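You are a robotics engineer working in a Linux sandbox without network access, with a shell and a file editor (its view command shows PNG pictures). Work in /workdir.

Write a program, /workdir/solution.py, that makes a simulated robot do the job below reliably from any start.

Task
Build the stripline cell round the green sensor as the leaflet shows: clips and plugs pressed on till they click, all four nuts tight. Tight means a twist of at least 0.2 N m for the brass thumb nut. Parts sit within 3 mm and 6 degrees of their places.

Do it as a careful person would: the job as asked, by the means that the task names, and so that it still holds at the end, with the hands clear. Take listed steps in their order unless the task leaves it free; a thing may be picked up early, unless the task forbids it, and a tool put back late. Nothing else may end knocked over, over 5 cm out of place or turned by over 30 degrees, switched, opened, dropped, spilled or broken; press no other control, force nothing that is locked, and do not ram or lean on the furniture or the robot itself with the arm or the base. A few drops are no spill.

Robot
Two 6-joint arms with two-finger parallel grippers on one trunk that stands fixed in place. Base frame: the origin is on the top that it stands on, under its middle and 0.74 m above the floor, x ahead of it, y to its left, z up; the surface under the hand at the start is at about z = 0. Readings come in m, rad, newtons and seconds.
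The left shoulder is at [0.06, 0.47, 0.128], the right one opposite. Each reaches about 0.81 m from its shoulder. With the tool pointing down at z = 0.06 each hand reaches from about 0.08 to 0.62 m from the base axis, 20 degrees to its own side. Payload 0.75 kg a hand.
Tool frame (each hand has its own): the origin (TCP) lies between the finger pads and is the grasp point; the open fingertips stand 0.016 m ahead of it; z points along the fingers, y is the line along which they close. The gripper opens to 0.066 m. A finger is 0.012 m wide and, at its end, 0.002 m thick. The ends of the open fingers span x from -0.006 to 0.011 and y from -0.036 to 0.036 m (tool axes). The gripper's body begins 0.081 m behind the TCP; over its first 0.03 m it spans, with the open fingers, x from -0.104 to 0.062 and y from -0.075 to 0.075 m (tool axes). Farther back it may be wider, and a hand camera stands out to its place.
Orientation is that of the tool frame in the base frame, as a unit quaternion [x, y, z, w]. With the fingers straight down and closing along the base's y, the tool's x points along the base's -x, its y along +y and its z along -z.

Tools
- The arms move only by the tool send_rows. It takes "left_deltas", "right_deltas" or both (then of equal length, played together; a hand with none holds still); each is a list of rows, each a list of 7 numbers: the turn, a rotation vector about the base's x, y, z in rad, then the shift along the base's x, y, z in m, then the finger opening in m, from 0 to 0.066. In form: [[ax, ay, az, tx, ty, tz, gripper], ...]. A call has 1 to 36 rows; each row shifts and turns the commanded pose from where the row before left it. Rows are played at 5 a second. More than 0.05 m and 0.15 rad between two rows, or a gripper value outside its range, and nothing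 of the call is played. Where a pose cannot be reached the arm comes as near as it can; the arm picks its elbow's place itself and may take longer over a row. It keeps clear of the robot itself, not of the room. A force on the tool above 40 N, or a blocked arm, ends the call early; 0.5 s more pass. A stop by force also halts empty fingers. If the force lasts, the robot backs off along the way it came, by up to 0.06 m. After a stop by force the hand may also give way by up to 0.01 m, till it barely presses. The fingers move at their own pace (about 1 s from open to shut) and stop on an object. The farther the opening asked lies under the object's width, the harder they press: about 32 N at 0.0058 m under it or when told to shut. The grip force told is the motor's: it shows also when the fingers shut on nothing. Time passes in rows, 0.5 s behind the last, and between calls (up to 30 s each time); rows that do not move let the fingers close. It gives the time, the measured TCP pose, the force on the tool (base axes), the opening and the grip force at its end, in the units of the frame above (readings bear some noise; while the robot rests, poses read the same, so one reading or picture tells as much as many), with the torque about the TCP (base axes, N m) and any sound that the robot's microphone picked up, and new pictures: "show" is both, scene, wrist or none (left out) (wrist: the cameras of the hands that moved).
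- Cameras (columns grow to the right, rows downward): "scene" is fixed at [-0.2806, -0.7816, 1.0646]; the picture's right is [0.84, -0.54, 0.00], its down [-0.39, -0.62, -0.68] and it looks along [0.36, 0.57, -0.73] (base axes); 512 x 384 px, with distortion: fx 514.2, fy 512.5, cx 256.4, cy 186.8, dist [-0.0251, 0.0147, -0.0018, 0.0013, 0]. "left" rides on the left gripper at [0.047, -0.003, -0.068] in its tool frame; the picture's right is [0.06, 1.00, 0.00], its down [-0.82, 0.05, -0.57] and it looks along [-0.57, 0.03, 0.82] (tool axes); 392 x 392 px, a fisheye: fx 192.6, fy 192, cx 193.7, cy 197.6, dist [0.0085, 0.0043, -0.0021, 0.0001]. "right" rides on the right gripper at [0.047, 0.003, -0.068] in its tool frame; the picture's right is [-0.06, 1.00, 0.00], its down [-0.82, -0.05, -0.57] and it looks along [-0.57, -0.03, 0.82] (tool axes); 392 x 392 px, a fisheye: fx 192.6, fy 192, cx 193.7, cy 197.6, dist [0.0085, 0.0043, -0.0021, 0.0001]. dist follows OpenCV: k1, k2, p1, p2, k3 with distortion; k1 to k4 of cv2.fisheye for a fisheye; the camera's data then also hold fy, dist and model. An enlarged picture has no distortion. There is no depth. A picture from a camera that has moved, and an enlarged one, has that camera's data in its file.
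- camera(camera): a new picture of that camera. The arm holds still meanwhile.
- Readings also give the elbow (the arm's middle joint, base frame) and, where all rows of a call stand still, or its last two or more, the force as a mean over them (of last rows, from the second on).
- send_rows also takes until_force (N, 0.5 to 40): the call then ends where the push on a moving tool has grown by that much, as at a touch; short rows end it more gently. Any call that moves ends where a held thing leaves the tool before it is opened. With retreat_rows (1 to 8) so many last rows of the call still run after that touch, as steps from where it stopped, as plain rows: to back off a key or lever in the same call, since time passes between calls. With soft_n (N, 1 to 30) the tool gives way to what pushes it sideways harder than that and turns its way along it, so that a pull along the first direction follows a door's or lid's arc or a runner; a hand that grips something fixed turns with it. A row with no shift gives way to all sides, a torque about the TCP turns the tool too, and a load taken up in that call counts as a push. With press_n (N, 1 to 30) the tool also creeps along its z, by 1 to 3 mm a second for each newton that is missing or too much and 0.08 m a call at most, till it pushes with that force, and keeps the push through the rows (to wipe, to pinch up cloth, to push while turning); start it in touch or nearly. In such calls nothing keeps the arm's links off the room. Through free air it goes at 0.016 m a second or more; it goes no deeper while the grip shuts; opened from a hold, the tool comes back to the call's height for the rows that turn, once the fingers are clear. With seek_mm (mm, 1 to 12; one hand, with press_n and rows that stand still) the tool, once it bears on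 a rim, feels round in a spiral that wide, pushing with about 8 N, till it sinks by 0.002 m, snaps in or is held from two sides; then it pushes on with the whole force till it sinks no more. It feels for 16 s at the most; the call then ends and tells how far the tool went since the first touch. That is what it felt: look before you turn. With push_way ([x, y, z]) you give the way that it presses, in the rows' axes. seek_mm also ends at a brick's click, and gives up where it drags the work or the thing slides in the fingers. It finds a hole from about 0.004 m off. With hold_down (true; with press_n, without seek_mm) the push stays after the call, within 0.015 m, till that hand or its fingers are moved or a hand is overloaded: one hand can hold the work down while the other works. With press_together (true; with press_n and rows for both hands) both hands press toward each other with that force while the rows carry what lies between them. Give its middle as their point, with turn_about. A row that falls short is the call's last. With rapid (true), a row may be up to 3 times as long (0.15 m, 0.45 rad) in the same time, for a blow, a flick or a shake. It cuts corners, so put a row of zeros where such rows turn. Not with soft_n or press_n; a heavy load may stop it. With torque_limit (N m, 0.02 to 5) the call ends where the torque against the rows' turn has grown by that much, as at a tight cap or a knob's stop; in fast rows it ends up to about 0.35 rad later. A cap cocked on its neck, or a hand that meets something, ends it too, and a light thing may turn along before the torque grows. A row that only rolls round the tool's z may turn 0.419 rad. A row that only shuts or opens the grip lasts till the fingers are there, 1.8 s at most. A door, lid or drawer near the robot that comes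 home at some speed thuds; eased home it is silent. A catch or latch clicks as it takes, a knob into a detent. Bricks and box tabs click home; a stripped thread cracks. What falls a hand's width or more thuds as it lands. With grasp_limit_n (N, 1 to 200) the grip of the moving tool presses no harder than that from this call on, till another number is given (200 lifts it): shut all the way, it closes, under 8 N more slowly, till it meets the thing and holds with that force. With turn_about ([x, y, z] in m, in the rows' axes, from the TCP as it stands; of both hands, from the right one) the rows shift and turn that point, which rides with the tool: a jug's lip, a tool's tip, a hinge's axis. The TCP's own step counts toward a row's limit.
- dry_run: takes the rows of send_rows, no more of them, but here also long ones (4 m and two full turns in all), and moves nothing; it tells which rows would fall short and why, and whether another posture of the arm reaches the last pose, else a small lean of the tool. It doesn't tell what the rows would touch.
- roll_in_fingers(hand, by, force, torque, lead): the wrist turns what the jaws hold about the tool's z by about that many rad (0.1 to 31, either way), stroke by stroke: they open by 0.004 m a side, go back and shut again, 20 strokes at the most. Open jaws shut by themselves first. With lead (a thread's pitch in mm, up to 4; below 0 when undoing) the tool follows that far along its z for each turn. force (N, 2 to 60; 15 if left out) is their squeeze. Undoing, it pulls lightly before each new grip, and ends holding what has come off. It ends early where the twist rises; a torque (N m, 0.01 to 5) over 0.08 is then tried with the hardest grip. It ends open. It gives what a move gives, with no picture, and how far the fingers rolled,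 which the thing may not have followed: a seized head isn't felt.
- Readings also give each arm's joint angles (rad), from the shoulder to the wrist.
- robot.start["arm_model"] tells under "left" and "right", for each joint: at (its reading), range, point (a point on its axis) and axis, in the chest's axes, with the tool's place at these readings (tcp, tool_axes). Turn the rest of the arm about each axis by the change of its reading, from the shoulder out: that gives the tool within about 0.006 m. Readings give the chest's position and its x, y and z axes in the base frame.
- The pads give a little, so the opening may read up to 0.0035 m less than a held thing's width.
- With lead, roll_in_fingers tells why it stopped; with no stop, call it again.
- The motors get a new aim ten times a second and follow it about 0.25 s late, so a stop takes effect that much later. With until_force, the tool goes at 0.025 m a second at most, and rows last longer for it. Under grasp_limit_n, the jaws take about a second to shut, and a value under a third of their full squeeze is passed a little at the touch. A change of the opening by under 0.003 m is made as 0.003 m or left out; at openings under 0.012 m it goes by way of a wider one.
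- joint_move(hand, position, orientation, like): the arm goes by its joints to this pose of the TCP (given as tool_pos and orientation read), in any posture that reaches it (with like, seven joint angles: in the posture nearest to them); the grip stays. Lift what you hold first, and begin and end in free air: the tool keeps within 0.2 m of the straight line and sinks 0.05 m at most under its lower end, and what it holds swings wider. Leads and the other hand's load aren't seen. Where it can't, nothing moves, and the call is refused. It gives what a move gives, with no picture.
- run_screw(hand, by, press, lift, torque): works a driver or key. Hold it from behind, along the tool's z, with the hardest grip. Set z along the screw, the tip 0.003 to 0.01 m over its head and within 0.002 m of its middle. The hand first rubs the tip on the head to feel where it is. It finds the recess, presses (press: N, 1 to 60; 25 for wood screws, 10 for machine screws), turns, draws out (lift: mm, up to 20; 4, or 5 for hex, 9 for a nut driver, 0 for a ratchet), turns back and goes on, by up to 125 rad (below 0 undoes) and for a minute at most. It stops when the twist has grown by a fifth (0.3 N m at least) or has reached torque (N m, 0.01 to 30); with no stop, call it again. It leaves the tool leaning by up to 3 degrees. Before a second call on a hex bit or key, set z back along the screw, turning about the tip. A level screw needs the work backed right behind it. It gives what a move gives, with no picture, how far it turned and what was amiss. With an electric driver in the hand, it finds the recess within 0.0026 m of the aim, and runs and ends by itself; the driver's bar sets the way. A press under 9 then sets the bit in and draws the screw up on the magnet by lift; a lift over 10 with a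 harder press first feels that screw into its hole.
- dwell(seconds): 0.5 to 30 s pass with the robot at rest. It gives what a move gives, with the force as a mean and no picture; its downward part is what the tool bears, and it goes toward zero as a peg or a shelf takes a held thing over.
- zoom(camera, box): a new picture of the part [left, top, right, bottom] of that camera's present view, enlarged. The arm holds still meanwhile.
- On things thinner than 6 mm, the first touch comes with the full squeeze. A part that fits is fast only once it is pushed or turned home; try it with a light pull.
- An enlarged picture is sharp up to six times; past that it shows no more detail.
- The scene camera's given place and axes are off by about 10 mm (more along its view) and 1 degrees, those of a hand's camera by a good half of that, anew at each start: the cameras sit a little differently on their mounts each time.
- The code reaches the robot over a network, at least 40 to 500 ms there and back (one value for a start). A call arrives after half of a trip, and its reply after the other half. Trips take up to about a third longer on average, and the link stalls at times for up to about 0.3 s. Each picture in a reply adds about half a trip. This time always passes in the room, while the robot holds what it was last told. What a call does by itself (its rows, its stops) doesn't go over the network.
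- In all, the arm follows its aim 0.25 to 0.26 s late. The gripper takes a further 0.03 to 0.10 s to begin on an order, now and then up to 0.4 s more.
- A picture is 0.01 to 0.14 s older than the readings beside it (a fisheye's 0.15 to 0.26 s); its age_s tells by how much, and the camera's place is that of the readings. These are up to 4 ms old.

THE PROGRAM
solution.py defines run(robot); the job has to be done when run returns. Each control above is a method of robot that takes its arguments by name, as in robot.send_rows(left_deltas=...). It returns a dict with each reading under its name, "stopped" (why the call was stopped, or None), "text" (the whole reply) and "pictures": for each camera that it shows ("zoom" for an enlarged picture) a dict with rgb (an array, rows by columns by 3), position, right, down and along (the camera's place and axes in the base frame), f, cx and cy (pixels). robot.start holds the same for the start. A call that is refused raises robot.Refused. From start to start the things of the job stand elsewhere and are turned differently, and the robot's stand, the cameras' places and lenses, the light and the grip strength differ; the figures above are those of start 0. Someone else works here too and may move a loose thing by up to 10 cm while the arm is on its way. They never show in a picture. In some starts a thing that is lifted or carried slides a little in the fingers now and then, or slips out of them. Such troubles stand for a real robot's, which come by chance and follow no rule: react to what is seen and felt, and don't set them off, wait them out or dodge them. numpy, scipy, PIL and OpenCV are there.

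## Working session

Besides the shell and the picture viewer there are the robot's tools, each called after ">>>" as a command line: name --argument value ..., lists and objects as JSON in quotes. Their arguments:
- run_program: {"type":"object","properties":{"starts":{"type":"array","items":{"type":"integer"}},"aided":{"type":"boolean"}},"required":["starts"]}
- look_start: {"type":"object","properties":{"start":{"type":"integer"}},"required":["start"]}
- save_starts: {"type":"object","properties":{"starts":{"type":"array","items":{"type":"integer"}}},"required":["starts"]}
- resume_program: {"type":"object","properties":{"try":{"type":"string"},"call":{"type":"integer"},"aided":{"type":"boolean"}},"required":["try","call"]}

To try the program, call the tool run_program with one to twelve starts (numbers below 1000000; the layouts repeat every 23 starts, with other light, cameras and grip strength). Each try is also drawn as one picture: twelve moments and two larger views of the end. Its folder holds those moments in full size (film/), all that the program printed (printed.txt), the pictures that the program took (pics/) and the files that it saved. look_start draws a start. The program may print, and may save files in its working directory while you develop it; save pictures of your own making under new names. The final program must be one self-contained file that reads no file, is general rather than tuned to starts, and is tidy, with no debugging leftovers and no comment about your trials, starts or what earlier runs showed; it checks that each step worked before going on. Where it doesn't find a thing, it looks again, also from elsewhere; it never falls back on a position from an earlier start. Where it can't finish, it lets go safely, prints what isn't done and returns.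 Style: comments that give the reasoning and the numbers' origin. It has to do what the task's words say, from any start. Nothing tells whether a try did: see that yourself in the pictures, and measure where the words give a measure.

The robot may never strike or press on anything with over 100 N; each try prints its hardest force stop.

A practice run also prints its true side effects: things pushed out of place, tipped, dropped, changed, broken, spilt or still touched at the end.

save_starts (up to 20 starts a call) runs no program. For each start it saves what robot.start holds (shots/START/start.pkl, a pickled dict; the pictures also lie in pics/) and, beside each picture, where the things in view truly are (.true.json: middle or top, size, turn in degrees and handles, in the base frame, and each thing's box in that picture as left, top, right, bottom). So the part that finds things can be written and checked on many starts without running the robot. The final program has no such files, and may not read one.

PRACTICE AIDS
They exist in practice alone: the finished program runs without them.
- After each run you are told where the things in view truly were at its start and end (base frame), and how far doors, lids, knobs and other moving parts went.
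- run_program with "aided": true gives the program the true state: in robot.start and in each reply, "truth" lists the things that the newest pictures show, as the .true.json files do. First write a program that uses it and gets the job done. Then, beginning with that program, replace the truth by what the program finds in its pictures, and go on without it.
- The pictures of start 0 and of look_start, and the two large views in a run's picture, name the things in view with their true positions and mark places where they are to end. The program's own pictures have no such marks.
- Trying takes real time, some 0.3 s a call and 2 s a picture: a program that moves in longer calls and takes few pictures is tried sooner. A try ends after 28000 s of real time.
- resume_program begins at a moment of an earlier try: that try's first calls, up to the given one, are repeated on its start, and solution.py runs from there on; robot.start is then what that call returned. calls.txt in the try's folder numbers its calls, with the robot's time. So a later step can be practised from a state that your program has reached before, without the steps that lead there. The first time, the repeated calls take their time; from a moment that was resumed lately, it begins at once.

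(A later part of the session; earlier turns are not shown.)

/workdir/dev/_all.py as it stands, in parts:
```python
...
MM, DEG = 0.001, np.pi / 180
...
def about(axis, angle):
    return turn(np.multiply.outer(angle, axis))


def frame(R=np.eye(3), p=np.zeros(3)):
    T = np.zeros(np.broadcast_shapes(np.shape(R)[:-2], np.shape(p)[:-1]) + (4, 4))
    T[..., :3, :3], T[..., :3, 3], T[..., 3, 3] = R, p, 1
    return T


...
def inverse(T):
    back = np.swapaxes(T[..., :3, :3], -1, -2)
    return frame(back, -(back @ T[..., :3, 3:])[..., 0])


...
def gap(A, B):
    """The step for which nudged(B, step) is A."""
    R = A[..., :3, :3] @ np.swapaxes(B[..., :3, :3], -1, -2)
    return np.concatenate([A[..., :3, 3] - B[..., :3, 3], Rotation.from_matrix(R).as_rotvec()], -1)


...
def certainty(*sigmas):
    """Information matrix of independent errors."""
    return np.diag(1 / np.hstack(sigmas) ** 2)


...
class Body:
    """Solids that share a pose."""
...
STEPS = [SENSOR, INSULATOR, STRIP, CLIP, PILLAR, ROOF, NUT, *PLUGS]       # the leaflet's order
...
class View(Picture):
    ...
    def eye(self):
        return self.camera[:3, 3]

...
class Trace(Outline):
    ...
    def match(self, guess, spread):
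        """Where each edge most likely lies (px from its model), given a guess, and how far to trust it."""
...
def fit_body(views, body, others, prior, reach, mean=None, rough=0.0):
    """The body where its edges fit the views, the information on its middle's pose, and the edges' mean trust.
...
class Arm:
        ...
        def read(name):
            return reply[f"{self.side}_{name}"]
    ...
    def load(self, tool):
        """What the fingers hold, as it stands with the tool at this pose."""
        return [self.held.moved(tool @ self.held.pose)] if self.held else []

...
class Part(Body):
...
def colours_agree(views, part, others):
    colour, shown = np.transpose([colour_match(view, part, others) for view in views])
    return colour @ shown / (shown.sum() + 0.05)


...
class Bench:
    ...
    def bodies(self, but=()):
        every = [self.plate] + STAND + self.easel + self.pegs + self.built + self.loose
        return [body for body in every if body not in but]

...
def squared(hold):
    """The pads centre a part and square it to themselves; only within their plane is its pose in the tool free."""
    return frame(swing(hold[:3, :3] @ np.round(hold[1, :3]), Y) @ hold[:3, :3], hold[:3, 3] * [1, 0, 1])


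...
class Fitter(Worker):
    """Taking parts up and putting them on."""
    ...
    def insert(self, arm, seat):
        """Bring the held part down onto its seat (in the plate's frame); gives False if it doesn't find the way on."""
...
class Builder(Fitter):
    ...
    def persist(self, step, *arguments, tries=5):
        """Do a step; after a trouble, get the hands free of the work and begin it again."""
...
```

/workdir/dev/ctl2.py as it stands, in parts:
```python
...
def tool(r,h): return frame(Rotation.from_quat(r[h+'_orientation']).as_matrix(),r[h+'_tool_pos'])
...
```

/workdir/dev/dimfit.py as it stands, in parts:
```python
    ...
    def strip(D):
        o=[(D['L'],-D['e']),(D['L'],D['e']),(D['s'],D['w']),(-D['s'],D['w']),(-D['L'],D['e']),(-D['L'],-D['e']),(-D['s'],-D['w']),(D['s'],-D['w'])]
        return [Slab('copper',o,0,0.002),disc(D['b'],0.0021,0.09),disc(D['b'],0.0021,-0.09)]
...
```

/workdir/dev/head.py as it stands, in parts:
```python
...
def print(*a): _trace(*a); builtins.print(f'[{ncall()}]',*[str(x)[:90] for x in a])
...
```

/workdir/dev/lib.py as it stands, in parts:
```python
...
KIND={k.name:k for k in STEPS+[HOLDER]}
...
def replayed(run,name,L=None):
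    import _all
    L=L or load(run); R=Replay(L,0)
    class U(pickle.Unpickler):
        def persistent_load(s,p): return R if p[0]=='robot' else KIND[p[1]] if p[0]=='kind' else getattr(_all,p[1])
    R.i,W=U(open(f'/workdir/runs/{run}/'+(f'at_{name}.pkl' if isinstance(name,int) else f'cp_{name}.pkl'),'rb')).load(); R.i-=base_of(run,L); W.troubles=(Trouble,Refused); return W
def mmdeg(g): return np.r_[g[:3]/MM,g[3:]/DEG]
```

```bash
cd /workdir && cat dev/lib.py dev/head.py dev/t52.py; sed -n 1,80p src/70_find.py
```

```text
import glob,pickle,sys,os
_src=''.join(open(f).read() for f in sorted(glob.glob('/workdir/src/*.py')))
open('/workdir/dev/_all.py','w').write(_src)
from _all import *
np.set_printoptions(precision=4,suppress=True,linewidth=170)
def views(path):
    L=pickle.load(open(path,'rb')); out=[]; last=None
    for n,k,r in L:
        if 'left_tool_pos' in r: last=r
        if n in('camera','zoom'):
            for c,p in r['pictures'].items(): out.append((k['camera'],n,p,last))
    return out
def draw(pic,tr,trust=None,s=3,im=None):
    if im is None: im=cv2.resize(pic.rgb,None,fx=s,fy=s,interpolation=cv2.INTER_CUBIC)
    for i,uv in enumerate(tr.uv):
        c=(255,255,0) if trust is None else ((0,255,0) if trust[i]>0.5 else (255,0,0))
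        cv2.circle(im,tuple(np.round(((uv+0.5)*s-0.5)*16).astype(int)),16,c,-1,cv2.LINE_AA,4)
    return im
def mont(ims,out,cols):
    H=max(i.shape[0] for i in ims);W=max(i.shape[1] for i in ims); rows=(len(ims)+cols-1)//cols
    m=np.zeros((H*rows,W*cols,3),np.uint8)
    for k,i in enumerate(ims): m[k//cols*H:k//cols*H+i.shape[0],k%cols*W:k%cols*W+i.shape[1]]=i
    cv2.imwrite(out,m[:,:,::-1])
def load(path):
    L=pickle.load(open(path if path.endswith('.pkl') else f'/workdir/runs/{path}/log.pkl','rb'))
    for n,k,r in L:
        for p in (r.get('pictures') or {}).values():
            if p['rgb'].ndim<3: p['rgb']=cv2.imdecode(p['rgb'],cv2.IMREAD_COLOR)
    return L
class Fake:
    def __init__(s,start): s.start=start
class Shot(View):
    def __init__(s,data,camera,tool=None,width=None):
        Picture.__init__(s,data); s.camera=camera; s.tool=tool; s.width=width; s.hidden=np.zeros(s.rgb.shape[:2],bool)
def state(run): return pickle.load(open(f'/workdir/runs/{run}/state.pkl','rb'))
def picof(L,i): return list(L[i][2]['pictures'].values())[0]
def big(rgb,s,gamma=1): return cv2.resize((255*(rgb/255.)**gamma).astype(np.uint8),None,fx=s,fy=s,interpolation=cv2.INTER_CUBIC)
def dots(im,uv,s,c=(255,255,0),r=1):
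    for u in uv:
        if np.all(np.abs(u)<5000): cv2.circle(im,tuple(np.round(((u+0.5)*s-0.5)*16).astype(int)),int(16*r),c,-1,cv2.LINE_AA,4)
    return im
def seg(im,uv,s,c=(255,255,0)):
    cv2.polylines(im,[np.round(((np.clip(uv,-3000,3000)+0.5)*s-0.5)*16).astype(np.int32)],False,c,1,cv2.LINE_AA,4)
def label(im,t): cv2.putText(im,str(t),(3,14),0,0.5,(255,255,0),1); return im
class Shot(View):
    def __init__(s,data,tool,mount,width,table_hue):
        Picture.__init__(s,data); s.tool=tool; s.mount=mount; s.table_hue=table_hue; s.fingers=fingers(round(2*width/MM)/2)
def outline(v,bodies,im,s,c=(255,255,0),others=None):
    for b in bodies: dots(im,Outline(v,[b],others,pitch=3).uv,s,c,0.8)
    return im
NAMES={'green sensor':SENSOR,'white insulator':INSULATOR,'copper strip':STRIP,'contact clip':CLIP,'pillar':PILLAR,'cell roof':ROOF,'brass thumb nut':NUT,'blue attenuator':BLUE_PLUG,'red load':RED_PLUG}
def truth(s):
    import json; T={}
    for f in glob.glob(f'/workdir/shots/{s}/pics/*.true.json'):
        for t in json.load(open(f))['things']: T[(t['name'],tuple(t['centre']))]=t
    return list(T.values())
KIND={k.name:k for k in STEPS+[HOLDER]}
def nearest_truth(T,name,mid): return min([norm(mid[:2]-t['centre'][:2]) for t in T if NAMES[t['name']].name==name]+[1])
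def scatter(x,y,title='',size=(260,330),c=None,lines=False):
    x,y=np.asarray(x,float),np.asarray(y,float); W,H=size; im=np.full((H,W,3),255,np.uint8)
    def sc(v,n):
        lo,hi=v.min(),v.max(); sp=(hi-lo) or 1; st=10**np.floor(np.log10(sp/2)); st*=5 if sp/st>15 else 2 if sp/st>7 else 1
        return (lambda u:(25+(u-lo)/sp*(n-40))),np.arange(np.ceil(lo/st),np.floor(hi/st)+1)*st
    fx,tx=sc(x,W); fy,ty=sc(y,H)
    for t in tx: cv2.line(im,(int(fx(t)),0),(int(fx(t)),H),(220,220,220)); cv2.putText(im,f'{t:g}',(int(fx(t))-8,H-3),0,0.35,(0,0,0))
    for t in ty: cv2.line(im,(0,int(H-fy(t))),(W,int(H-fy(t))),(220,220,220)); cv2.putText(im,f'{t:g}',(0,int(H-fy(t))),0,0.35,(0,0,0))
    c=np.arange(len(x)) if c is None else np.asarray(c,float); cols=cv2.applyColorMap(np.uint8(255*(c-c.min())/(np.ptp(c) or 1))[:,None],cv2.COLORMAP_TURBO)[:,0,::-1]
    for a,b,k in zip(x,y,cols): cv2.circle(im,(int(fx(a)),int(H-fy(b))),2,k.tolist(),-1)
    cv2.putText(im,title,(40,12),0,0.45,(0,0,0)); return im
def replay(run):
    """wide views of a survey run with the final arm models"""
    L=load(run); S=state(run); F=Fake(L[0][2]); arms={s:Arm(F,s) for s in('left','right')}; V=[]
    for s,a in arms.items(): a.bent=Bent(a.chain,S['errors'][s]); a.mount=S['mount'][s]
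    for i,(n,k,r) in enumerate(L):
        if 'left_tool_pos' in r:
            for a in arms.values(): a.note(r)
        if n=='camera': v=arms[k['camera']].view(r['pictures'][k['camera']]); v.i=i; v.side=k['camera']; V.append(v)
    plate=Body(PLATE,S['plate']); plate.pose=flat(*plate.at[:2],PLATE_TOP,yaw_of(plate.pose))
    B=Bench(plate); B.set_easel(S['easel']); return V,B,list(arms.values()),L
def cp(run,name):
    import _all
    class U(pickle.Unpickler):
        def persistent_load(s,p): return None if p[0]=='robot' else KIND[p[1]] if p[0]=='kind' else getattr(_all,p[1])
    return U(open(f'/workdir/runs/{run}/cp_{name}.pkl','rb')).load()[1]
def rviews(run,W,upto=10**9):
    L=load(run); A={a.side:copy.copy(a) for a in W.arms}; V=[]
    for a in A.values(): a.trim=frame()
    for i,(n,k,r) in enumerate(L[:upto+1]):
        if 'left_tool_pos' in r:
            for a in A.values(): a.note(r)
        if n in('camera','zoom'): v=A[k['camera']].view(picof(L,i)); v.i=i; v.side=k['camera']; v.call=n; V.append(v)
    return V
def relief_im(r,s=1):
    h=r.heights[::-1,::-1]; return cv2.resize(cv2.applyColorMap(np.uint8(np.clip(h/0.1,0,1)*255),cv2.COLORMAP_TURBO)[...,::-1],None,fx=s,fy=s,interpolation=0)
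class StopReplay(BaseException): pass
class Refused(Exception): pass
class Replay:
    """feeds a run's logged replies back, whatever the arguments"""
    Refused=Refused
    def __init__(s,L,i): s.L,s.i=L,i
    def __getattr__(s,n):
        if n.startswith('__'): raise AttributeError(n)
        def f(**k):
            s.i+=1
            if s.i>=len(s.L) or s.L[s.i][0]!=n: raise StopReplay(f'{s.i} {n}')
            return s.L[s.i][2]
        return f
def base_of(run,L): return int(open(f'/workdir/runs/{run}/calls.txt').read().strip().split('\n')[-1].split()[0])-(len(L)-1)
def replayed(run,name,L=None):
    import _all
    L=L or load(run); R=Replay(L,0)
    class U(pickle.Unpickler):
        def persistent_load(s,p): return R if p[0]=='robot' else KIND[p[1]] if p[0]=='kind' else getattr(_all,p[1])
    R.i,W=U(open(f'/workdir/runs/{run}/'+(f'at_{name}.pkl' if isinstance(name,int) else f'cp_{name}.pkl'),'rb')).load(); R.i-=base_of(run,L); W.troubles=(Trouble,Refused); return W
def mmdeg(g): return np.r_[g[:3]/MM,g[3:]/DEG]

# ---- dev harness
import pickle, time, sys, traceback, os, json, glob
np.set_printoptions(precision=2,suppress=True,linewidth=170)
LOG=[]; BASE=[0]; T0=time.time()
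KIND={k.name:k for k in STEPS+[HOLDER]}
NAMES={'green sensor':SENSOR,'white insulator':INSULATOR,'copper strip':STRIP,'contact clip':CLIP,'pillar':PILLAR,'cell roof':ROOF,'brass thumb nut':NUT,'blue attenuator':BLUE_PLUG,'red load':RED_PLUG}
def _pack(r):
    r=dict(r)
    if r.get('pictures'):
        r['pictures']={c:{**p,'rgb':cv2.imencode('.png',p['rgb'],[cv2.IMWRITE_PNG_COMPRESSION,1])[1]} for c,p in r['pictures'].items()}
    return r
class Rec:
    def __init__(s,robot):
        s.r=robot; s.start=robot.start; s.Refused=robot.Refused; LOG.append(('start',{},_pack(robot.start))); s.last=robot.start
    def __getattr__(s,n):
        def f(**k):
            t=time.time()
            try: r=getattr(s.r,n)(**k)
            except s.Refused as e:
                LOG.append((n,k,{'refused':str(e)})); raise
            r['wall']=time.time()-t; LOG.append((n,k,_pack(r)))
            if 't' in r: s.last=r
            return r
        return f
def save_log(): pickle.dump(LOG,open('log.pkl','wb'))
def ncall(): return BASE[0]+len(LOG)-1
import builtins
def _trace(*a):
    with open('trace.txt','a') as f: builtins.print(*a,file=f)
def print(*a): _trace(*a); builtins.print(f'[{ncall()}]',*[str(x)[:90] for x in a])
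def say(*a):
    _trace(f'[{ncall()}]',*[np.round(x,2) if isinstance(x,(float,np.floating,np.ndarray)) else x for x in a])
def mmdeg(g): return np.r_[g[:3]/MM,g[3:]/DEG]
class _P(pickle.Pickler):
    def persistent_id(s,o):
        if isinstance(o,Rec): return ('robot',)
        if isinstance(o,Kind): return ('kind',o.name)
        if isinstance(o,type) and o.__name__ in globals() and globals()[o.__name__] is o and o.__module__==Rec.__module__: return ('class',o.__name__)
    def reducer_override(s,o):
        if type(o).__module__==Rec.__module__ and not isinstance(o,type) and hasattr(o,'__dict__') and not callable(o): return (object.__new__,(type(o),),o.__dict__)
        return NotImplemented
def checkpoint(W,name):
    c=W.bench.cached; W.bench.cached=None; tr=W.__dict__.pop('troubles',None)
    with open(f'cp_{name}.pkl','wb') as f: _P(f).dump((ncall(),W))
    __import__('shutil').copy(f'cp_{name}.pkl',f'at_{ncall()}.pkl')
    W.bench.cached=c; W.troubles=tr; say('CP',name,round(W.robot.last.get('t')),round(time.time()-T0))
def restore(R,path):
    class U(pickle.Unpickler):
        def persistent_load(s,p): return R if p[0]=='robot' else KIND[p[1]] if p[0]=='kind' else globals()[p[1]]
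    BASE[0],W=U(open(path,'rb')).load(); W.troubles=(Trouble,R.Refused)
    for a in W.arms:
        if 'lag' in a.__dict__: a.pull=a.q+a.__dict__.pop('lag')
    for p in W.bench.built+W.bench.loose: p.__dict__.setdefault('turned',0.0); p.__dict__.setdefault('tight',False)
    return W
def truth_parts(s):
    T={}
    for f in glob.glob(f'/workdir/shots/{s}/pics/*.true.json'):
        for t in json.load(open(f))['things']: T[(t['name'],tuple(t['centre']))]=t
    return list(T.values())
def spy(cls,name,after):
    old=getattr(cls,name)
    def new(s,*a,**k):
        r=old(s,*a,**k); after(r,s,*a,**k); return r
    setattr(cls,name,new)
def tell(r):
    t=r['text'].split('\n'); return ' | '.join(x for x in t if not x.startswith(('left','right','chest','t:','stops so far')))[:400]
# survey check on logged runs
import sys,time; sys.path.insert(0,'dev')
from lib import *
for run in sys.argv[1:]:
    n=int([l for l in open(f'runs/{run}/trace.txt') if 'CP ' in l][0].split(']')[0][1:])
    W=cp(run,'sensor0'); V=rviews(run,W,n); B=W.bench; T=truth(int(run.split('start')[1])%23); t=time.time()
    B.floor[:]=np.inf; B.list_parts(V)
    bad=[(p.kind.name,p.middle[:2].round(2).tolist(),round(p.trust,2)) for p in B.loose if p.kind is not HOLDER and nearest_truth(T,p.kind.name,p.middle)>0.012]
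    print(run,round(time.time()-t),'missing',[k.name for k in STEPS if B.missing(k)],'off',bad,'weak',[(p.kind.name,round(float(p.trust),2)) for p in B.loose if p.trust<0.55])


# ---------------------------------------------------------------------------------------------
# Finding the parts

class Part(Body):
    def __init__(self, kind, pose):
        super().__init__(kind.solids, pose)
        self.kind, self.trust = kind, 0.0
        self.turned, self.tight = 0.0, False             # how far a nut has been screwed on (rad), and with what result

    @property
    def bottom(self):
        return self.corners[:, 2].min()

    @property
    def top(self):
        return self.corners[:, 2].max()

    @property
    def rest(self):
        """The nearest of the ways in which it can lie."""
        x, y, z = self.pose[2, :3]                       # the way up, in its own axes
        up = [np.hypot(x, y), 0, z] if self.kind.round else [abs(x), abs(y), z]
        return max(self.kind.rests, key=lambda R: np.r_[np.abs(R[2, :2]), R[2, 2]] @ up)

    def sits_at(self, seat):
        """Whether it is on this seat: off its pin, stud or socket it would be 10 mm aside or more, or have toppled."""
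        return self.rest is UPRIGHT and norm(gap(self.pose, seat) / [0.008, 0.008, 0.008, 0.15, 0.15, np.inf]) < 1

    def levelled(self):
        """The same, turned about its middle to lie just as it would on a level top."""
        if not self.kind.round:
            up = self.pose[:3, :3] @ self.rest[2]
            R = swing(up * np.sign(up[2]), Z) @ self.pose[:3, :3]
        elif self.rest is LYING:
            R = about(Z, np.arctan2(self.pose[1, 2], self.pose[0, 2])) @ LYING
        else:
            R = self.rest
        return self.moved(frame(R, self.middle - R @ self.own_middle))

    def set_on(self, point):
        """The same, with its middle over this point and its bottom at that height."""
        return self.moved(shifted(self.pose, np.r_[point[:2] - self.middle[:2], point[2] - self.bottom]))


def postures(kind, rests, step=15):
    """The part in each of these ways of lying, turned in steps (degrees) where that changes its look."""
    for rest in rests:
        period = step if kind.round and rest is not LYING else 360 if INVERTED is kind.rests[-1] else 180
        for yaw in range(0, period, step):
            yield Part(kind, frame(about(Z, yaw * DEG) @ rest))


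def guesses(view, kind, rests, where, unknown, supports, floor):
    """Places in the mask `where` at which the picture has this kind's outline and colours: (score, part), best first."""
    window = max(3, int(0.5 * kind.width * view.f[0] / view.eye[2]))
    coloured = cv2.blur(view.odds[..., kind.colour] * ~unknown, (window, window)) > 0.4
    coloured = cv2.morphologyEx(np.uint8(coloured), cv2.MORPH_CLOSE, np.ones((window | 1,) * 2)) > 0      # over labels and holes
    seeds = view.grid[where & coloured]
    size = 12 * int(view.f[0] / 96)                      # within a tile of 7 degrees, a part looks much the same
    tiles, found = seeds // size, []
    for tile in np.unique(tiles, axis=0):
        pixels = seeds[(tiles == tile).all(1)]
        centre = pixels.mean(0)
        ray = view.sight(centre)
        (depth,), (ground,), _ = cast(supports, view.eye, ray[None])
        level = view.eye[2] + depth * ray[2] if np.isfinite(depth) else floor
        for part in postures(kind, rests):
            height = level + part.middle[2] - part.bottom
            part = part.set_on(np.r_[view.on_level(centre, height)[:2], level])
            margin = max(1.5, 0.18 * np.ptp(part.own_corners[:, 0]) * view.scale(part.middle))
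            tried = pixels[(pixels % max(1, int(min(margin, window) / 2)) == 0).all(1)]
            if len(tried):
                scores = rim_scores(view, part, tried - centre, margin, unknown, ground)[0].mean(1)
                spot = view.on_level(tried[scores.argmax()], height)
                found.append((scores.max(), part.set_on(np.r_[spot[:2], level])))
    return sorted(found, key=lambda guess: -guess[0])
```

```bash
cd /workdir && cat src/75_bench.py; sed -n 80,150p src/70_find.py
```

```text
# ---------------------------------------------------------------------------------------------
# What stands where

def height_at(points, bodies):
    """How high the bodies reach at each point's place on the bench (-inf: there is none)."""
    eye = 1000 * Z                                       # so far up that its rays are as good as parallel
    rays = unit(points - eye)
    return eye[2] + cast(bodies, eye, rays)[0] * rays[..., 2]


class Relief:
    """The height of everything over the bench, on a grid. Whatever clears it can also come straight down there."""
    CELL, CORNER, SHAPE = 2 * MM, np.array([-0.25, -0.65]), (560, 650)

    def __init__(self, heights, bodies):
        self.heights, self.widened = heights.astype(np.float32), {}
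        for body in bodies:
            (i0, j0), (i1, j1) = (self.cells(bound(body.corners, 0)) for bound in (np.min, np.max))
            points = self.points(np.mgrid[i0:i1 + 1, j0:j1 + 1].transpose(1, 2, 0))
            patch = self.heights[i0:i1 + 1, j0:j1 + 1]
            np.maximum(patch, height_at(points, [body]), out=patch)

    @classmethod
    def of(cls, bodies):
        return cls(np.zeros(cls.SHAPE), bodies)

    @classmethod
    def cells(cls, points):
        return np.clip(np.rint((points[..., :2] - cls.CORNER) / cls.CELL), 0, np.subtract(cls.SHAPE, 1)).astype(int)

    @classmethod
    def points(cls, cells):
        return np.concatenate([cls.CORNER + cls.CELL * cells, np.zeros_like(cells[..., :1])], -1)

    def top(self, points, margin=0.0):
        """The greatest height within `margin` of each point."""
        n = int(round(margin / self.CELL))
        if n not in self.widened:
            self.widened[n] = cv2.dilate(self.heights, cv2.getStructuringElement(cv2.MORPH_ELLIPSE, (2 * n + 1,) * 2))
        i, j = np.moveaxis(self.cells(points), -1, 0)
        return self.widened[n][i, j]

    def clears(self, points, aside, above):
        return (points[..., 2] > self.top(points, aside) + above).all(-1)


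class Bench:
    """The plate, the parts that are known, and the trays and rests that they lie on and between."""
    # Trays and rests are of wood and 12 mm high at most; nothing else that is no part is as high as 28 mm.
    WOOD_HEIGHT, OTHER_HEIGHT = 12 * MM, 28 * MM

    def __init__(self, plate):
        self.plate, self.easel, self.pegs = plate, [], []
        self.loose, self.built, self.phantoms = [], [], []      # phantoms: finds that a close look did not bear out
        self.floor = np.full(np.array(Relief.SHAPE) // 2, np.inf)
        self.cached = None

    def set_easel(self, foot):
        self.easel, self.cached = [Body(EASEL, foot), Body(WALL, foot)], None

    @property
    def cell(self):
        return [self.plate] + self.built

    def move_plate(self, seen):
        """Put the plate, and all that is built on it, flat on the bench where it was seen."""
        change = flat(*seen[:2, 3], PLATE_TOP, yaw_of(seen)) @ inverse(self.plate.pose)
        for body in self.cell:
            body.pose = change @ body.pose
        self.cached = None

    def bodies(self, but=()):
        every = [self.plate] + STAND + self.easel + self.pegs + self.built + self.loose
        return [body for body in every if body not in but]

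    def supports(self):
        """The tops that a part could have fallen on."""
        return [self.plate] + [part for part in self.built + self.loose if part.kind.large]

    def missing(self, kind):
        return len(kind.seats) - sum(part.kind is kind for part in self.loose + self.built)

    def lying(self, kind):
        return [part for part in self.loose if part.kind is kind]

    def on_seats(self, kind):
        return [part for part in self.built if part.kind is kind]

    def open_seats(self, kind):
        return [seat for seat in kind.seats
                if not any(norm(part.at - (self.plate.pose @ seat)[:3, 3]) < 0.02 for part in self.on_seats(kind))]

    def replace(self, old, new):
        self.loose = [part for part in self.loose if part is not old] + ([new] if new else [])

    def adopt(self, kind):
        """Count a part of this kind as built in if it was seen on an open seat; gives whether there is one."""
        for part, seat in itertools.product(self.lying(kind), self.open_seats(kind)):
            pose = shifted(self.plate.pose @ seat, Z * kind.proud)
            if part.sits_at(pose):
                self.replace(part, None)
                self.built.append(Part(kind, pose))
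                return True
        return False

    def map_floor(self, views):
        """Where any view shows the bench top, nothing stands on it; where it shows wood, nothing high does."""
        points = Relief.points(2 * np.indices(self.floor.shape).transpose(1, 2, 0) + 0.5)
        # A part that has only now been found may have been mapped as some unknown thing before.
        self.floor[(Relief.of(self.loose).top(points, 6 * MM) > 0) & (self.floor > 0)] = np.inf
        for view in views:
            near = view.near(points)
            uv = view.project(points[near])
            odds = view.at(view.odds, uv)
            height = np.where(odds[:, TABLE] > 0.5, 0, np.where(odds[:, WOOD] > 0.3, self.WOOD_HEIGHT, self.OTHER_HEIGHT))
            hidden = view.at(ndimage.binary_dilation(self.mask(view)), uv) | ~view.shows(uv)
            self.floor[near] = np.minimum(self.floor[near], np.where(hidden, np.inf, height))
        self.cached = None

    def relief(self, but=()):
        if self.cached is None:
            # Thin lines are only shadows and blur. What was never seen is taken to be like the nearest that was.
            unseen = np.isinf(self.floor)
            floor = np.where(unseen, 0, self.floor)
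            floor = np.maximum(ndimage.grey_opening(floor, 4), ndimage.grey_opening(np.minimum(floor, self.WOOD_HEIGHT), 2))
            nearest = floor[tuple(ndimage.distance_transform_edt(unseen, return_distances=False, return_indices=True))]
            floor = np.where(unseen, np.minimum(nearest, self.WOOD_HEIGHT), floor)
            self.cached = Relief(np.kron(floor, np.ones((2, 2))), [self.plate] + STAND + self.easel).heights
        relief = Relief(self.cached, [body for body in self.pegs + self.built + self.loose if body not in but])
        for part in but:                                 # what seems a little higher than its bottom is what it lies on
            (i0, j0), (i1, j1) = Relief.cells(part.middle + np.outer([-1, 1], [part.radius + 0.03] * 3))
            patch = relief.heights[i0:i1, j0:j1]
            patch[(patch > part.bottom) & (patch < part.bottom + 7 * MM)] = part.bottom
        return relief

    def free_places(self, kind, relief):
        """Spot by spot, from its seats outward, the ways in which a part could be set down on the bare bench."""
        stable = [LYING] if kind in PLUGS else [rest for rest in kind.rests if rest is not INVERTED]
        stops = [stop.set_on(np.zeros(3)) for stop in postures(kind, stable, 30)]
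        footprints = apply(np.array([stop.pose for stop in stops]), kind.points)
        spots = np.mgrid[0.1:0.55:0.02, -0.42:0.43:0.02, 0:1].reshape(3, -1).T
        seats = np.mean([(self.plate.pose @ seat)[:3, 3] for seat in self.open_seats(kind)], 0)
        used = []
        for spot in spots[np.argsort(norm(spots - seats, axis=1))]:
            if all(norm(spot - other) > 0.07 for other in used):
                bare = relief.top(footprints + spot, 0.008 if kind.large else 0.024).max(1) < 2 * MM
                if bare.mean() > (0 if kind.large else 0.9):
                    used.append(spot)
                    yield [stop.set_on(spot) for stop, fits in zip(stops, bare) if fits]

    def mask(self, view, but=()):
        known = self.bodies(but)
        if view.masked[0] != known:
            view.masked = known, view.covered(known, 1)
        return view.masked[1]

    def leads(self, views, kind, rests, supports, slack):
        """Guesses at a part of this kind, from the views that are at most `slack` times as far from it as the nearest."""
        def distance(view, spots):
            uv = view.project(spots)
            return np.where(view.shows(uv, 20) & ~view.at(self.mask(view, supports), uv), norm(spots - view.eye, axis=-1), 1)
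        found = []
        for view in views:
            spots = view.on_level(view.grid[::8, ::8] + 3.5, 0.02)
            nearest = np.min([distance(other, spots) for other in views], 0)
            near = view.near(spots) & (norm(spots - view.eye, axis=-1) < slack * nearest)
            near &= np.abs(spots[..., 1]) < 0.52         # the bench ends at 0.57
            unknown = self.mask(view, supports)
            where = np.kron(near, np.ones((8, 8), bool)) & ~unknown
            found += guesses(view, kind, rests, where, unknown, supports, self.WOOD_HEIGHT / (1 if kind.large else 3))
        return sorted((lead for lead in found if lead[0] > 0.3), key=lambda lead: -lead[0])

    def finds(self, views, kind, rests, supports=(), slack=1.15, sure=False):
        """Parts of this kind, guessed from one view and borne out by the others; unless `sure`, then the doubtful ones."""
        leads, doubtful = self.leads(views, kind, rests, supports, slack), []
        for _ in range(40):
            if not leads:
                break
            guess, others = leads[0][1], self.bodies()
            here = [lead for lead in leads if norm(lead[1].middle[:2] - guess.middle[:2]) < 0.6 * guess.radius]
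            leads = [lead for lead in leads if lead not in here]
            shown = witnesses(views, guess, others)
            if shown and self.possible(guess, shown[0]) and colours_agree(shown, guess, others) > 0.35:
                part = best_fit(shown, here, others)
                if part.trust > 0.55 and len(shown) > 1 and self.possible(part, shown[0]):
                    yield part
                elif part.trust > 0.3 and not sure and self.possible(part, shown[0]):
                    doubtful.append(part)
        yield from itertools.filterfalse(self.taken, sorted(doubtful, key=lambda part: -part.trust))

    def list_parts(self, views):
        """Find all the loose parts anew."""
        # Large parts go first, as their edges look like small ones. From above, an insulator may pass for a
        # pillar, so those that are sure are listed before. Some kinds are taken to stand until none is left that does.
        self.loose = []
        for kind in (ROOF, STRIP, HOLDER, SENSOR, *PLUGS, NUT, INSULATOR, PILLAR, INSULATOR, CLIP):
            rests = [UPRIGHT] if kind in (SENSOR, INSULATOR, PILLAR) else kind.rests
            finds = self.finds(views, kind, rests, sure=kind is INSULATOR and not self.lying(PILLAR))
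            for part in itertools.islice(finds, self.missing(kind)):
                self.loose.append(part)
        self.map_floor(views)

    def possible(self, part, view):
        """Whether the part could be there: on the bench and not beyond its edge, where no known part stands."""
        ring = view.project(apply(flat(*part.middle[:2]), SPINS[:, :3, 0] * (part.radius + 0.02)))
        ground = view.at(view.odds, ring[view.shows(ring) & ~view.at(self.mask(view), ring)])[:, [TABLE, WOOD]]
        return ground.sum() >= 0.5 * len(ground) - 1 and not self.taken(part) and not self.buried(part)

    def buried(self, part):
        """Whether much of the part would be inside something larger, whose edges, bolts or print look like parts."""
        points = apply(part.pose, part.kind.points)
        larger = self.cell + FEET + self.easel + [other for other in self.loose if other.kind.large > part.kind.large]
        return (height_at(points, larger) > points[:, 2] + 4 * MM).mean() > 0.2

    def taken(self, part):
        """Whether a known part already stands there, or one of its kind was looked for there in vain."""
        known = self.loose + self.built + [other for other in self.phantoms if other.kind is part.kind]
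        return any(norm(part.middle - other.middle) < 0.4 * (part.kind.width + other.kind.width) for other in known)

def witnesses(views, part, others):
    """Up to four views that show the part from near and from unlike sides."""
    chosen = []
    for view in sorted(views, key=lambda view: -view.scale(part.middle)):
        fresh = all(angle_between(view.eye - part.middle, other.eye - part.middle) > 10 * DEG for other in chosen)
        if fresh and len(chosen) < 4 and view.near(part.middle) and view.clear_of(others, part.corners).mean() > 0.45:
            chosen.append(view)
    return chosen


def colours_agree(views, part, others):
    colour, shown = np.transpose([colour_match(view, part, others) for view in views])
    return colour @ shown / (shown.sum() + 0.05)


def settle(views, part, others, reach):
    """The resting part where it fits the views best; its `trust` tells how well edges and colours agree."""
    tilt = 5 * DEG if part.kind.large else 1.5 * DEG     # the large parts may lie half on something
    prior = certainty([max(reach, 3 * MM)] * 2, 4 * MM if len(views) > 1 else 2 * MM, tilt, tilt, 15 * DEG)
    level = part.levelled()
    part, _, trust = fit_body(views, part, others, prior, reach, shifted(level.pose, Z * max(-level.bottom, 0)))
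    part.trust = trust * colours_agree(views, part, others)
    return part


def best_fit(views, leads, others):
    """Of the guesses at one spot, the way of lying that fits the views best."""
    fits = []
    for score, part in leads:
        fresh = all(part.pose[:3, 2] @ other.pose[:3, 2] < 0.8 for other in fits)
        if fresh and score > 0.75 * leads[0][0] and len(fits) < 5:
            reach = 0.15 * np.ptp(part.own_corners[:, 0])
            fits.append(settle(views, part, others, reach))
            if norm(fits[-1].middle - part.middle) > reach:        # it has come far, and may not be there yet
                fits.append(settle(views, fits.pop(), others, reach))
    return max(fits, key=lambda part: part.trust + 0.02 * (part.rest is UPRIGHT), default=None)


def by_its_slots(view, sensor):
    """The sensor with its slotted top to the right side, if this view shows one of its two broad faces."""
    facing = unit(view.eye - sensor.middle) @ sensor.pose[:3, 2]
    face = apply(sensor.pose, np.mgrid[-6:7:6, -16:16:0.5, 0:1].reshape(3, -1).T * MM + Z * 0.018 * (facing > 0))
    slotted = (view.at(view.odds, view.project(face))[:, SENSOR.colour] < 0.5).mean() > 0.1
    if abs(facing) < 0.35 or slotted == (facing > 0):
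        return sensor
    return sensor.moved(sensor.pose @ frame(INVERTED, Z * 0.018))


def find_leaflet(views, plate):
    """The middle of the leaflet's lower edge, somewhere behind the plate; None unless its blank border shows."""
    along, across = np.linspace(0.03, 0.27, 9), np.linspace(-0.17, 0.17, 11)
    inner = np.array([(0.004, y, 0) for y in across] + [(x, s * 0.206, 0) for x in along for s in SIGNS])
    outer = np.array([(-0.008, y, 0) for y in across] + [(x, s * 0.218, 0) for x in along for s in SIGNS])
    masks = [view.covered([plate]) for view in views]

    def scores(places):
        poses = np.array([flat(x, y, 0, yaw) @ LEAFLET_LEAN for x, y, yaw in places])
        total = 0
        for view, mask in zip(views, masks):
            a, b = view.project(apply(poses, inner)), view.project(apply(poses, outer))
            bright = view.at(view.hue, a)[..., 2] - view.table_hue[2] > 0.15
            total += (boundary(view, a, b, GREY) * bright * ~view.at(mask, a) * ~view.at(mask, b)).sum(1)
        return total
    place = np.r_[plate.at[:2] + [0.3, 0], yaw_of(plate.pose)]
    for xs, ys, yaws in ((0.12, 0, 10), (0, 0.12, 0), (0.012, 0.012, 4)):
        steps = [np.arange(-reach, reach + 1e-9, step) for reach, step in ((xs, 0.004), (ys, 0.004), (yaws * DEG, 2 * DEG))]
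        places = place + np.array(list(itertools.product(*steps)))
        fits = scores(places)
        place = places[fits.argmax()]
    return flat(place[0], place[1], 0, place[2]) if fits.max() > len(inner) else None
```

```bash
cd /workdir && grep -l "holds" dev/*.py; cat dev/t48.py; for r in runs/052_start*; do grep -H "held" $r/trace.txt | awk '{print}' | python3 -c "
import sys,re
for l in sys.stdin:
    v=[float(x) for x in re.findall(r'-?\d+\.?\d*',l.split('held')[1])]
    if max(v[4:7])<0.5 or abs(v[3])>8: print(l.strip()[5:150])
"; done
```

```text
dev/t48.py
dev/t49.py
import sys; sys.path.insert(0,'dev')
from lib import *
C=pickle.load(open('tmp/holds.pkl','rb')); ims=[]
for c in C:
    if c['i'] not in (137,136,182): continue
    v=c['zoom']; k=KIND[c['kind']]; behind=[Body(s,p) for _,s,p in c['behind']]; axes=np.kron(np.eye(2),v.tool[:3,:3])
    def fit(part, shift, tilt, across, reach):
        prior = certainty(np.array([shift, across, shift]) * MM, np.array([across, tilt, across]) * DEG)
        part, _, trust = fit_body([v], part, behind, axes @ prior @ axes.T, reach * MM); part.trust = trust * colours_agree([v], part, []); return part
    p=Part(k,v.tool@squared(c['before']))
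    for q in (p,fit(p,4,1,0.02,4),Part(k,v.tool@c['after'])):
        im=big(v.rgb,1,0.45); outline(v,[q],im,1,others=behind); ims.append(label(im,f"{mmdeg(gap(inverse(v.tool)@q.pose,c['before']))[[0,2,4]].round(1)} {q.trust:.2f}"))
mont(ims,'tmp/m.png',3)
052_start23/trace.txt:[759]   held [ 2.4  0.2 -0.9  2.8] [0.45, 0.49, 0.49] w 15.4
052_start25/trace.txt:[911]   held [ 0.2  0.2 -1.5 -1.1] [0.47, 0.47, 0.47] w 15.3
052_start26/trace.txt:[417]   held [ -2.3  -0.1  -1.9 -19.5] [0.37, 0.41, 0.41] w 24.0
052_start29/trace.txt:[170]   held [ 0.6  0.   2.4 15.7] [0.2, 0.24, 0.77] w 47.5
052_start34/trace.txt:[471]   held [-1.   0.1  1.7 -0.1] [0.47, 0.48, 0.48] w 24.8
052_start34/trace.txt:[887]   held [ 0.6 -0.1 -1.  -0.5] [0.44, 0.46, 0.45] w 15.8Traceback (most recent call last):
  File "<string>", line 5, in <module>
    if max(v[4:7])<0.5 or abs(v[3])>8: print(l.strip()[5:150])
       ~~~^^^^^^^^
ValueError: max() iterable argument is empty
Traceback (most recent call last):
  File "<string>", line 5, in <module>
    if max(v[4:7])<0.5 or abs(v[3])>8: print(l.strip()[5:150])
       ~~~^^^^^^^^
ValueError: max() iterable argument is empty
Traceback (most recent call last):
  File "<string>", line 5, in <module>
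    if max(v[4:7])<0.5 or abs(v[3])>8: print(l.strip()[5:150])
       ~~~^^^^^^^^
ValueError: max() iterable argument is empty
Traceback (most recent call last):
  File "<string>", line 5, in <module>
    if max(v[4:7])<0.5 or abs(v[3])>8: print(l.strip()[5:150])
       ~~~^^^^^^^^
ValueError: max() iterable argument is empty
Traceback (most recent call last):
  File "<string>", line 5, in <module>
    if max(v[4:7])<0.5 or abs(v[3])>8: print(l.strip()[5:150])
       ~~~^^^^^^^^
ValueError: max() iterable argument is empty
```

```bash
cd /workdir && cat > dev/t53.py <<'E'
# collect hold cases from logged runs
import sys,re; sys.path.insert(0,'dev')
from lib import *
import _all
C=[]
old=Fitter.check_hold
for run in sys.argv[2:]:
    T=open(f'runs/{run}/trace.txt').read().split('\n'); L=load(run)
    segs=[]; cur=None
    for l in T:
        m=re.match(r'\[(\d+)\] CP (\w+?)\d ',l)
        if m: cur=[int(m[1]),m[2],[]]; segs.append(cur)
        m=re.match(r'\[(\d+)\]   held \[(.*?)\] \[(.*?)\]',l)
        if m and cur: cur[2].append((int(m[1]),[float(x) for x in m[2].split()],[float(x) for x in m[3].split(',')]))
    for n,name,H in segs:
        if not any(max(t)<0.5 or abs(d[3])>6 for _,d,t in H) and len(H)<3: continue
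        W=replayed(run,n,L); kind=[k for k in STEPS if k.name.split()[0]==name][0]
        def ch(W,a,v):
            before=a.held.pose; zs=[]; z0=a.zoom
            a.zoom=lambda *x:(zs.append(z0(*x)),zs[-1])[1]
            try: old(W,a,v)
            finally: del a.zoom
            z=copy.copy(zs[0] if zs else v); 
            C.append(dict(run=run,i=W.robot.i,kind=a.held.kind.name,before=before,after=a.held.pose,zoom=z,tool=v.tool,behind=[(b.solids,b.pose) for b in W.bench.bodies()]))
        Fitter.check_hold=ch
        try: W.persist(W.fit,kind)
        except (StopReplay,Exception) as e: print(run,n,name,'stop',repr(e)[:80])
print(len(C)); pickle.dump(C,open(sys.argv[1],'wb'))
E
(python dev/t53.py tmp/holds3.pkl 052_start{23,24,25,26,27,28} > tmp/o1.txt 2>&1 &
python dev/t53.py tmp/holds4.pkl 052_start{29,30,34,36,39,60} > tmp/o2.txt 2>&1; wait); tail -n 15 tmp/o1.txt tmp/o2.txt | cut -c1-200
```

```text
==> tmp/o1.txt <==
Trouble: the left arm stopped: stopped in row 7 (left hand): the force on the tool passed its limit at 40 N (the readings are from after the stop); the commanded pose is now the measured one
Trouble: the left arm can't get where it is sent
47

==> tmp/o2.txt <==
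46
```

```bash
cd /workdir && cat > dev/t54.py <<'E'
import sys,time; sys.path.insert(0,'dev')
from lib import *
np.set_printoptions(precision=1,suppress=True,linewidth=200,sign=' ',floatmode='fixed')
C=sum((pickle.load(open(f'tmp/holds{i}.pkl','rb')) for i in (1,2,3,4)),[])
C.sort(key=lambda c:c['kind'])
def fitter(c):
    v=c['zoom']; k=KIND[c['kind']]; behind=[Body(s,p) for s,p in c['behind']]; axes=np.kron(np.eye(2),v.tool[:3,:3])
    def fit(part, shift, tilt, reach):
        prior = certainty(np.array([shift, 0.3, shift]) * MM, np.array([0.5, tilt, 0.5]) * DEG)
        part, _, trust = fit_body([v], part, behind, axes @ prior @ axes.T, reach * MM, rough=0.15*MM); part.trust = trust * colours_agree([v], part, []); return part
    return v,k,fit,behind
def turned(v,k,before,deg): # about the pads' tips
    piv=frame(p=0.011*Z); return Part(k,v.tool@piv@frame(about(Y,deg*DEG))@inverse(piv)@squared(before))
if __name__=='__main__':
  for c in C[int(sys.argv[1])::2]:
    v,k,fit,_=fitter(c)
    if k.large: continue
    d=lambda T:mmdeg(gap(T,c['before']))[[0,2,4]]
    p=turned(v,k,c['before'],0); F=[fit(p,1.5,1,2),fit(p,4,10,3),fit(p,6,10,8)]; b=max(F,key=lambda q:q.trust+0.015*(q is F[0]))
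    G=[fit(turned(v,k,c['before'],a),4,10,4) for a in(-50,-25,25,50)]; g=max(G,key=lambda q:q.trust)
    if g.trust>b.trust+0.015 or b.trust<0.5: print(c['run'][:3],c['run'][9:],c['i'],c['kind'][:6],d(inverse(v.tool)@b.pose),f'{b.trust:.2f} |',d(inverse(v.tool)@g.pose),f'{g.trust:.2f}')
E
(python dev/t54.py 0 > tmp/o1.txt 2>&1 & python dev/t54.py 1 > tmp/o2.txt 2>&1; wait); cat tmp/o1.txt tmp/o2.txt | sort -k4,4 | cut -c1-200; grep -n "def squared" -A12 src/*.py
```

```text
052 23 759 blue p [ 2.5 -0.9  2.8] 0.49 | [ 0.6 -2.6 -1.5] 0.48
052 25 911 blue p [ 0.3 -1.6 -1.1] 0.46 | [-0.1 -1.6 -2.3] 0.47
052 28 881 blue p [-0.1 -1.2 -0.4] 0.49 | [-0.7 -1.7 -1.8] 0.48
052 34 887 blue p [ 0.7 -1.0 -0.4] 0.44 | [ 0.1 -1.3 -1.8] 0.46
052 39 964 blue p [ 0.8 -0.7 -0.3] 0.48 | [ 0.0 -1.0 -2.2] 0.47
044 4 146 clip [ 0.2 -0.0  0.0] 0.71 | [-0.6  2.9 11.0] 0.73
052 26 417 nut [ -2.4  -1.9 -19.4] 0.41 | [ 2.1 -0.9 10.1] 0.69
052 28 405 nut [ -2.5   3.0 -21.0] 0.46 | [-10.0   2.1 -53.8] 0.67
052 28 415 nut [-0.2 -0.5 -0.2] 0.44 | [ -7.8  -1.8 -34.8] 0.69
052 28 426 nut [-0.1 -0.2 -0.1] 0.43 | [ -7.8  -1.8 -36.1] 0.70
052 28 435 nut [-0.0 -0.0 -0.1] 0.43 | [ -7.7  -1.5 -36.0] 0.69
052 28 444 nut [ 0.5 -0.2 -0.0] 0.42 | [ -6.6  -1.0 -30.6] 0.68
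052 34 471 nut [-0.9  1.6 -0.1] 0.47 | [  0.7  -5.3 -29.4] 0.22
052 39 986 red pl [-0.2  0.4 -0.2] 0.82 | [-0.2 -0.3 -4.2] 0.84
src/80_plan.py:28:def squared(hold):
src/80_plan.py-29-    """The pads centre a part and square it to themselves; only within their plane is its pose in the tool free."""
src/80_plan.py-30-    return frame(swing(hold[:3, :3] @ np.round(hold[1, :3]), Y) @ hold[:3, :3], hold[:3, 3] * [1, 0, 1])
src/80_plan.py-31-
src/80_plan.py-32-
src/80_plan.py-33-def spins_of(part):
src/80_plan.py-34-    """The turns about its own axis that leave the part as it is, and the line across it level."""
src/80_plan.py-35-    return SPINS if part.kind.round and part.rest is not LYING else HALF_TURNS
src/80_plan.py-36-
src/80_plan.py-37-
src/80_plan.py-38-def opening_for(kind):
src/80_plan.py-39-    return kind.width + 10 * MM
src/80_plan.py-40-
```

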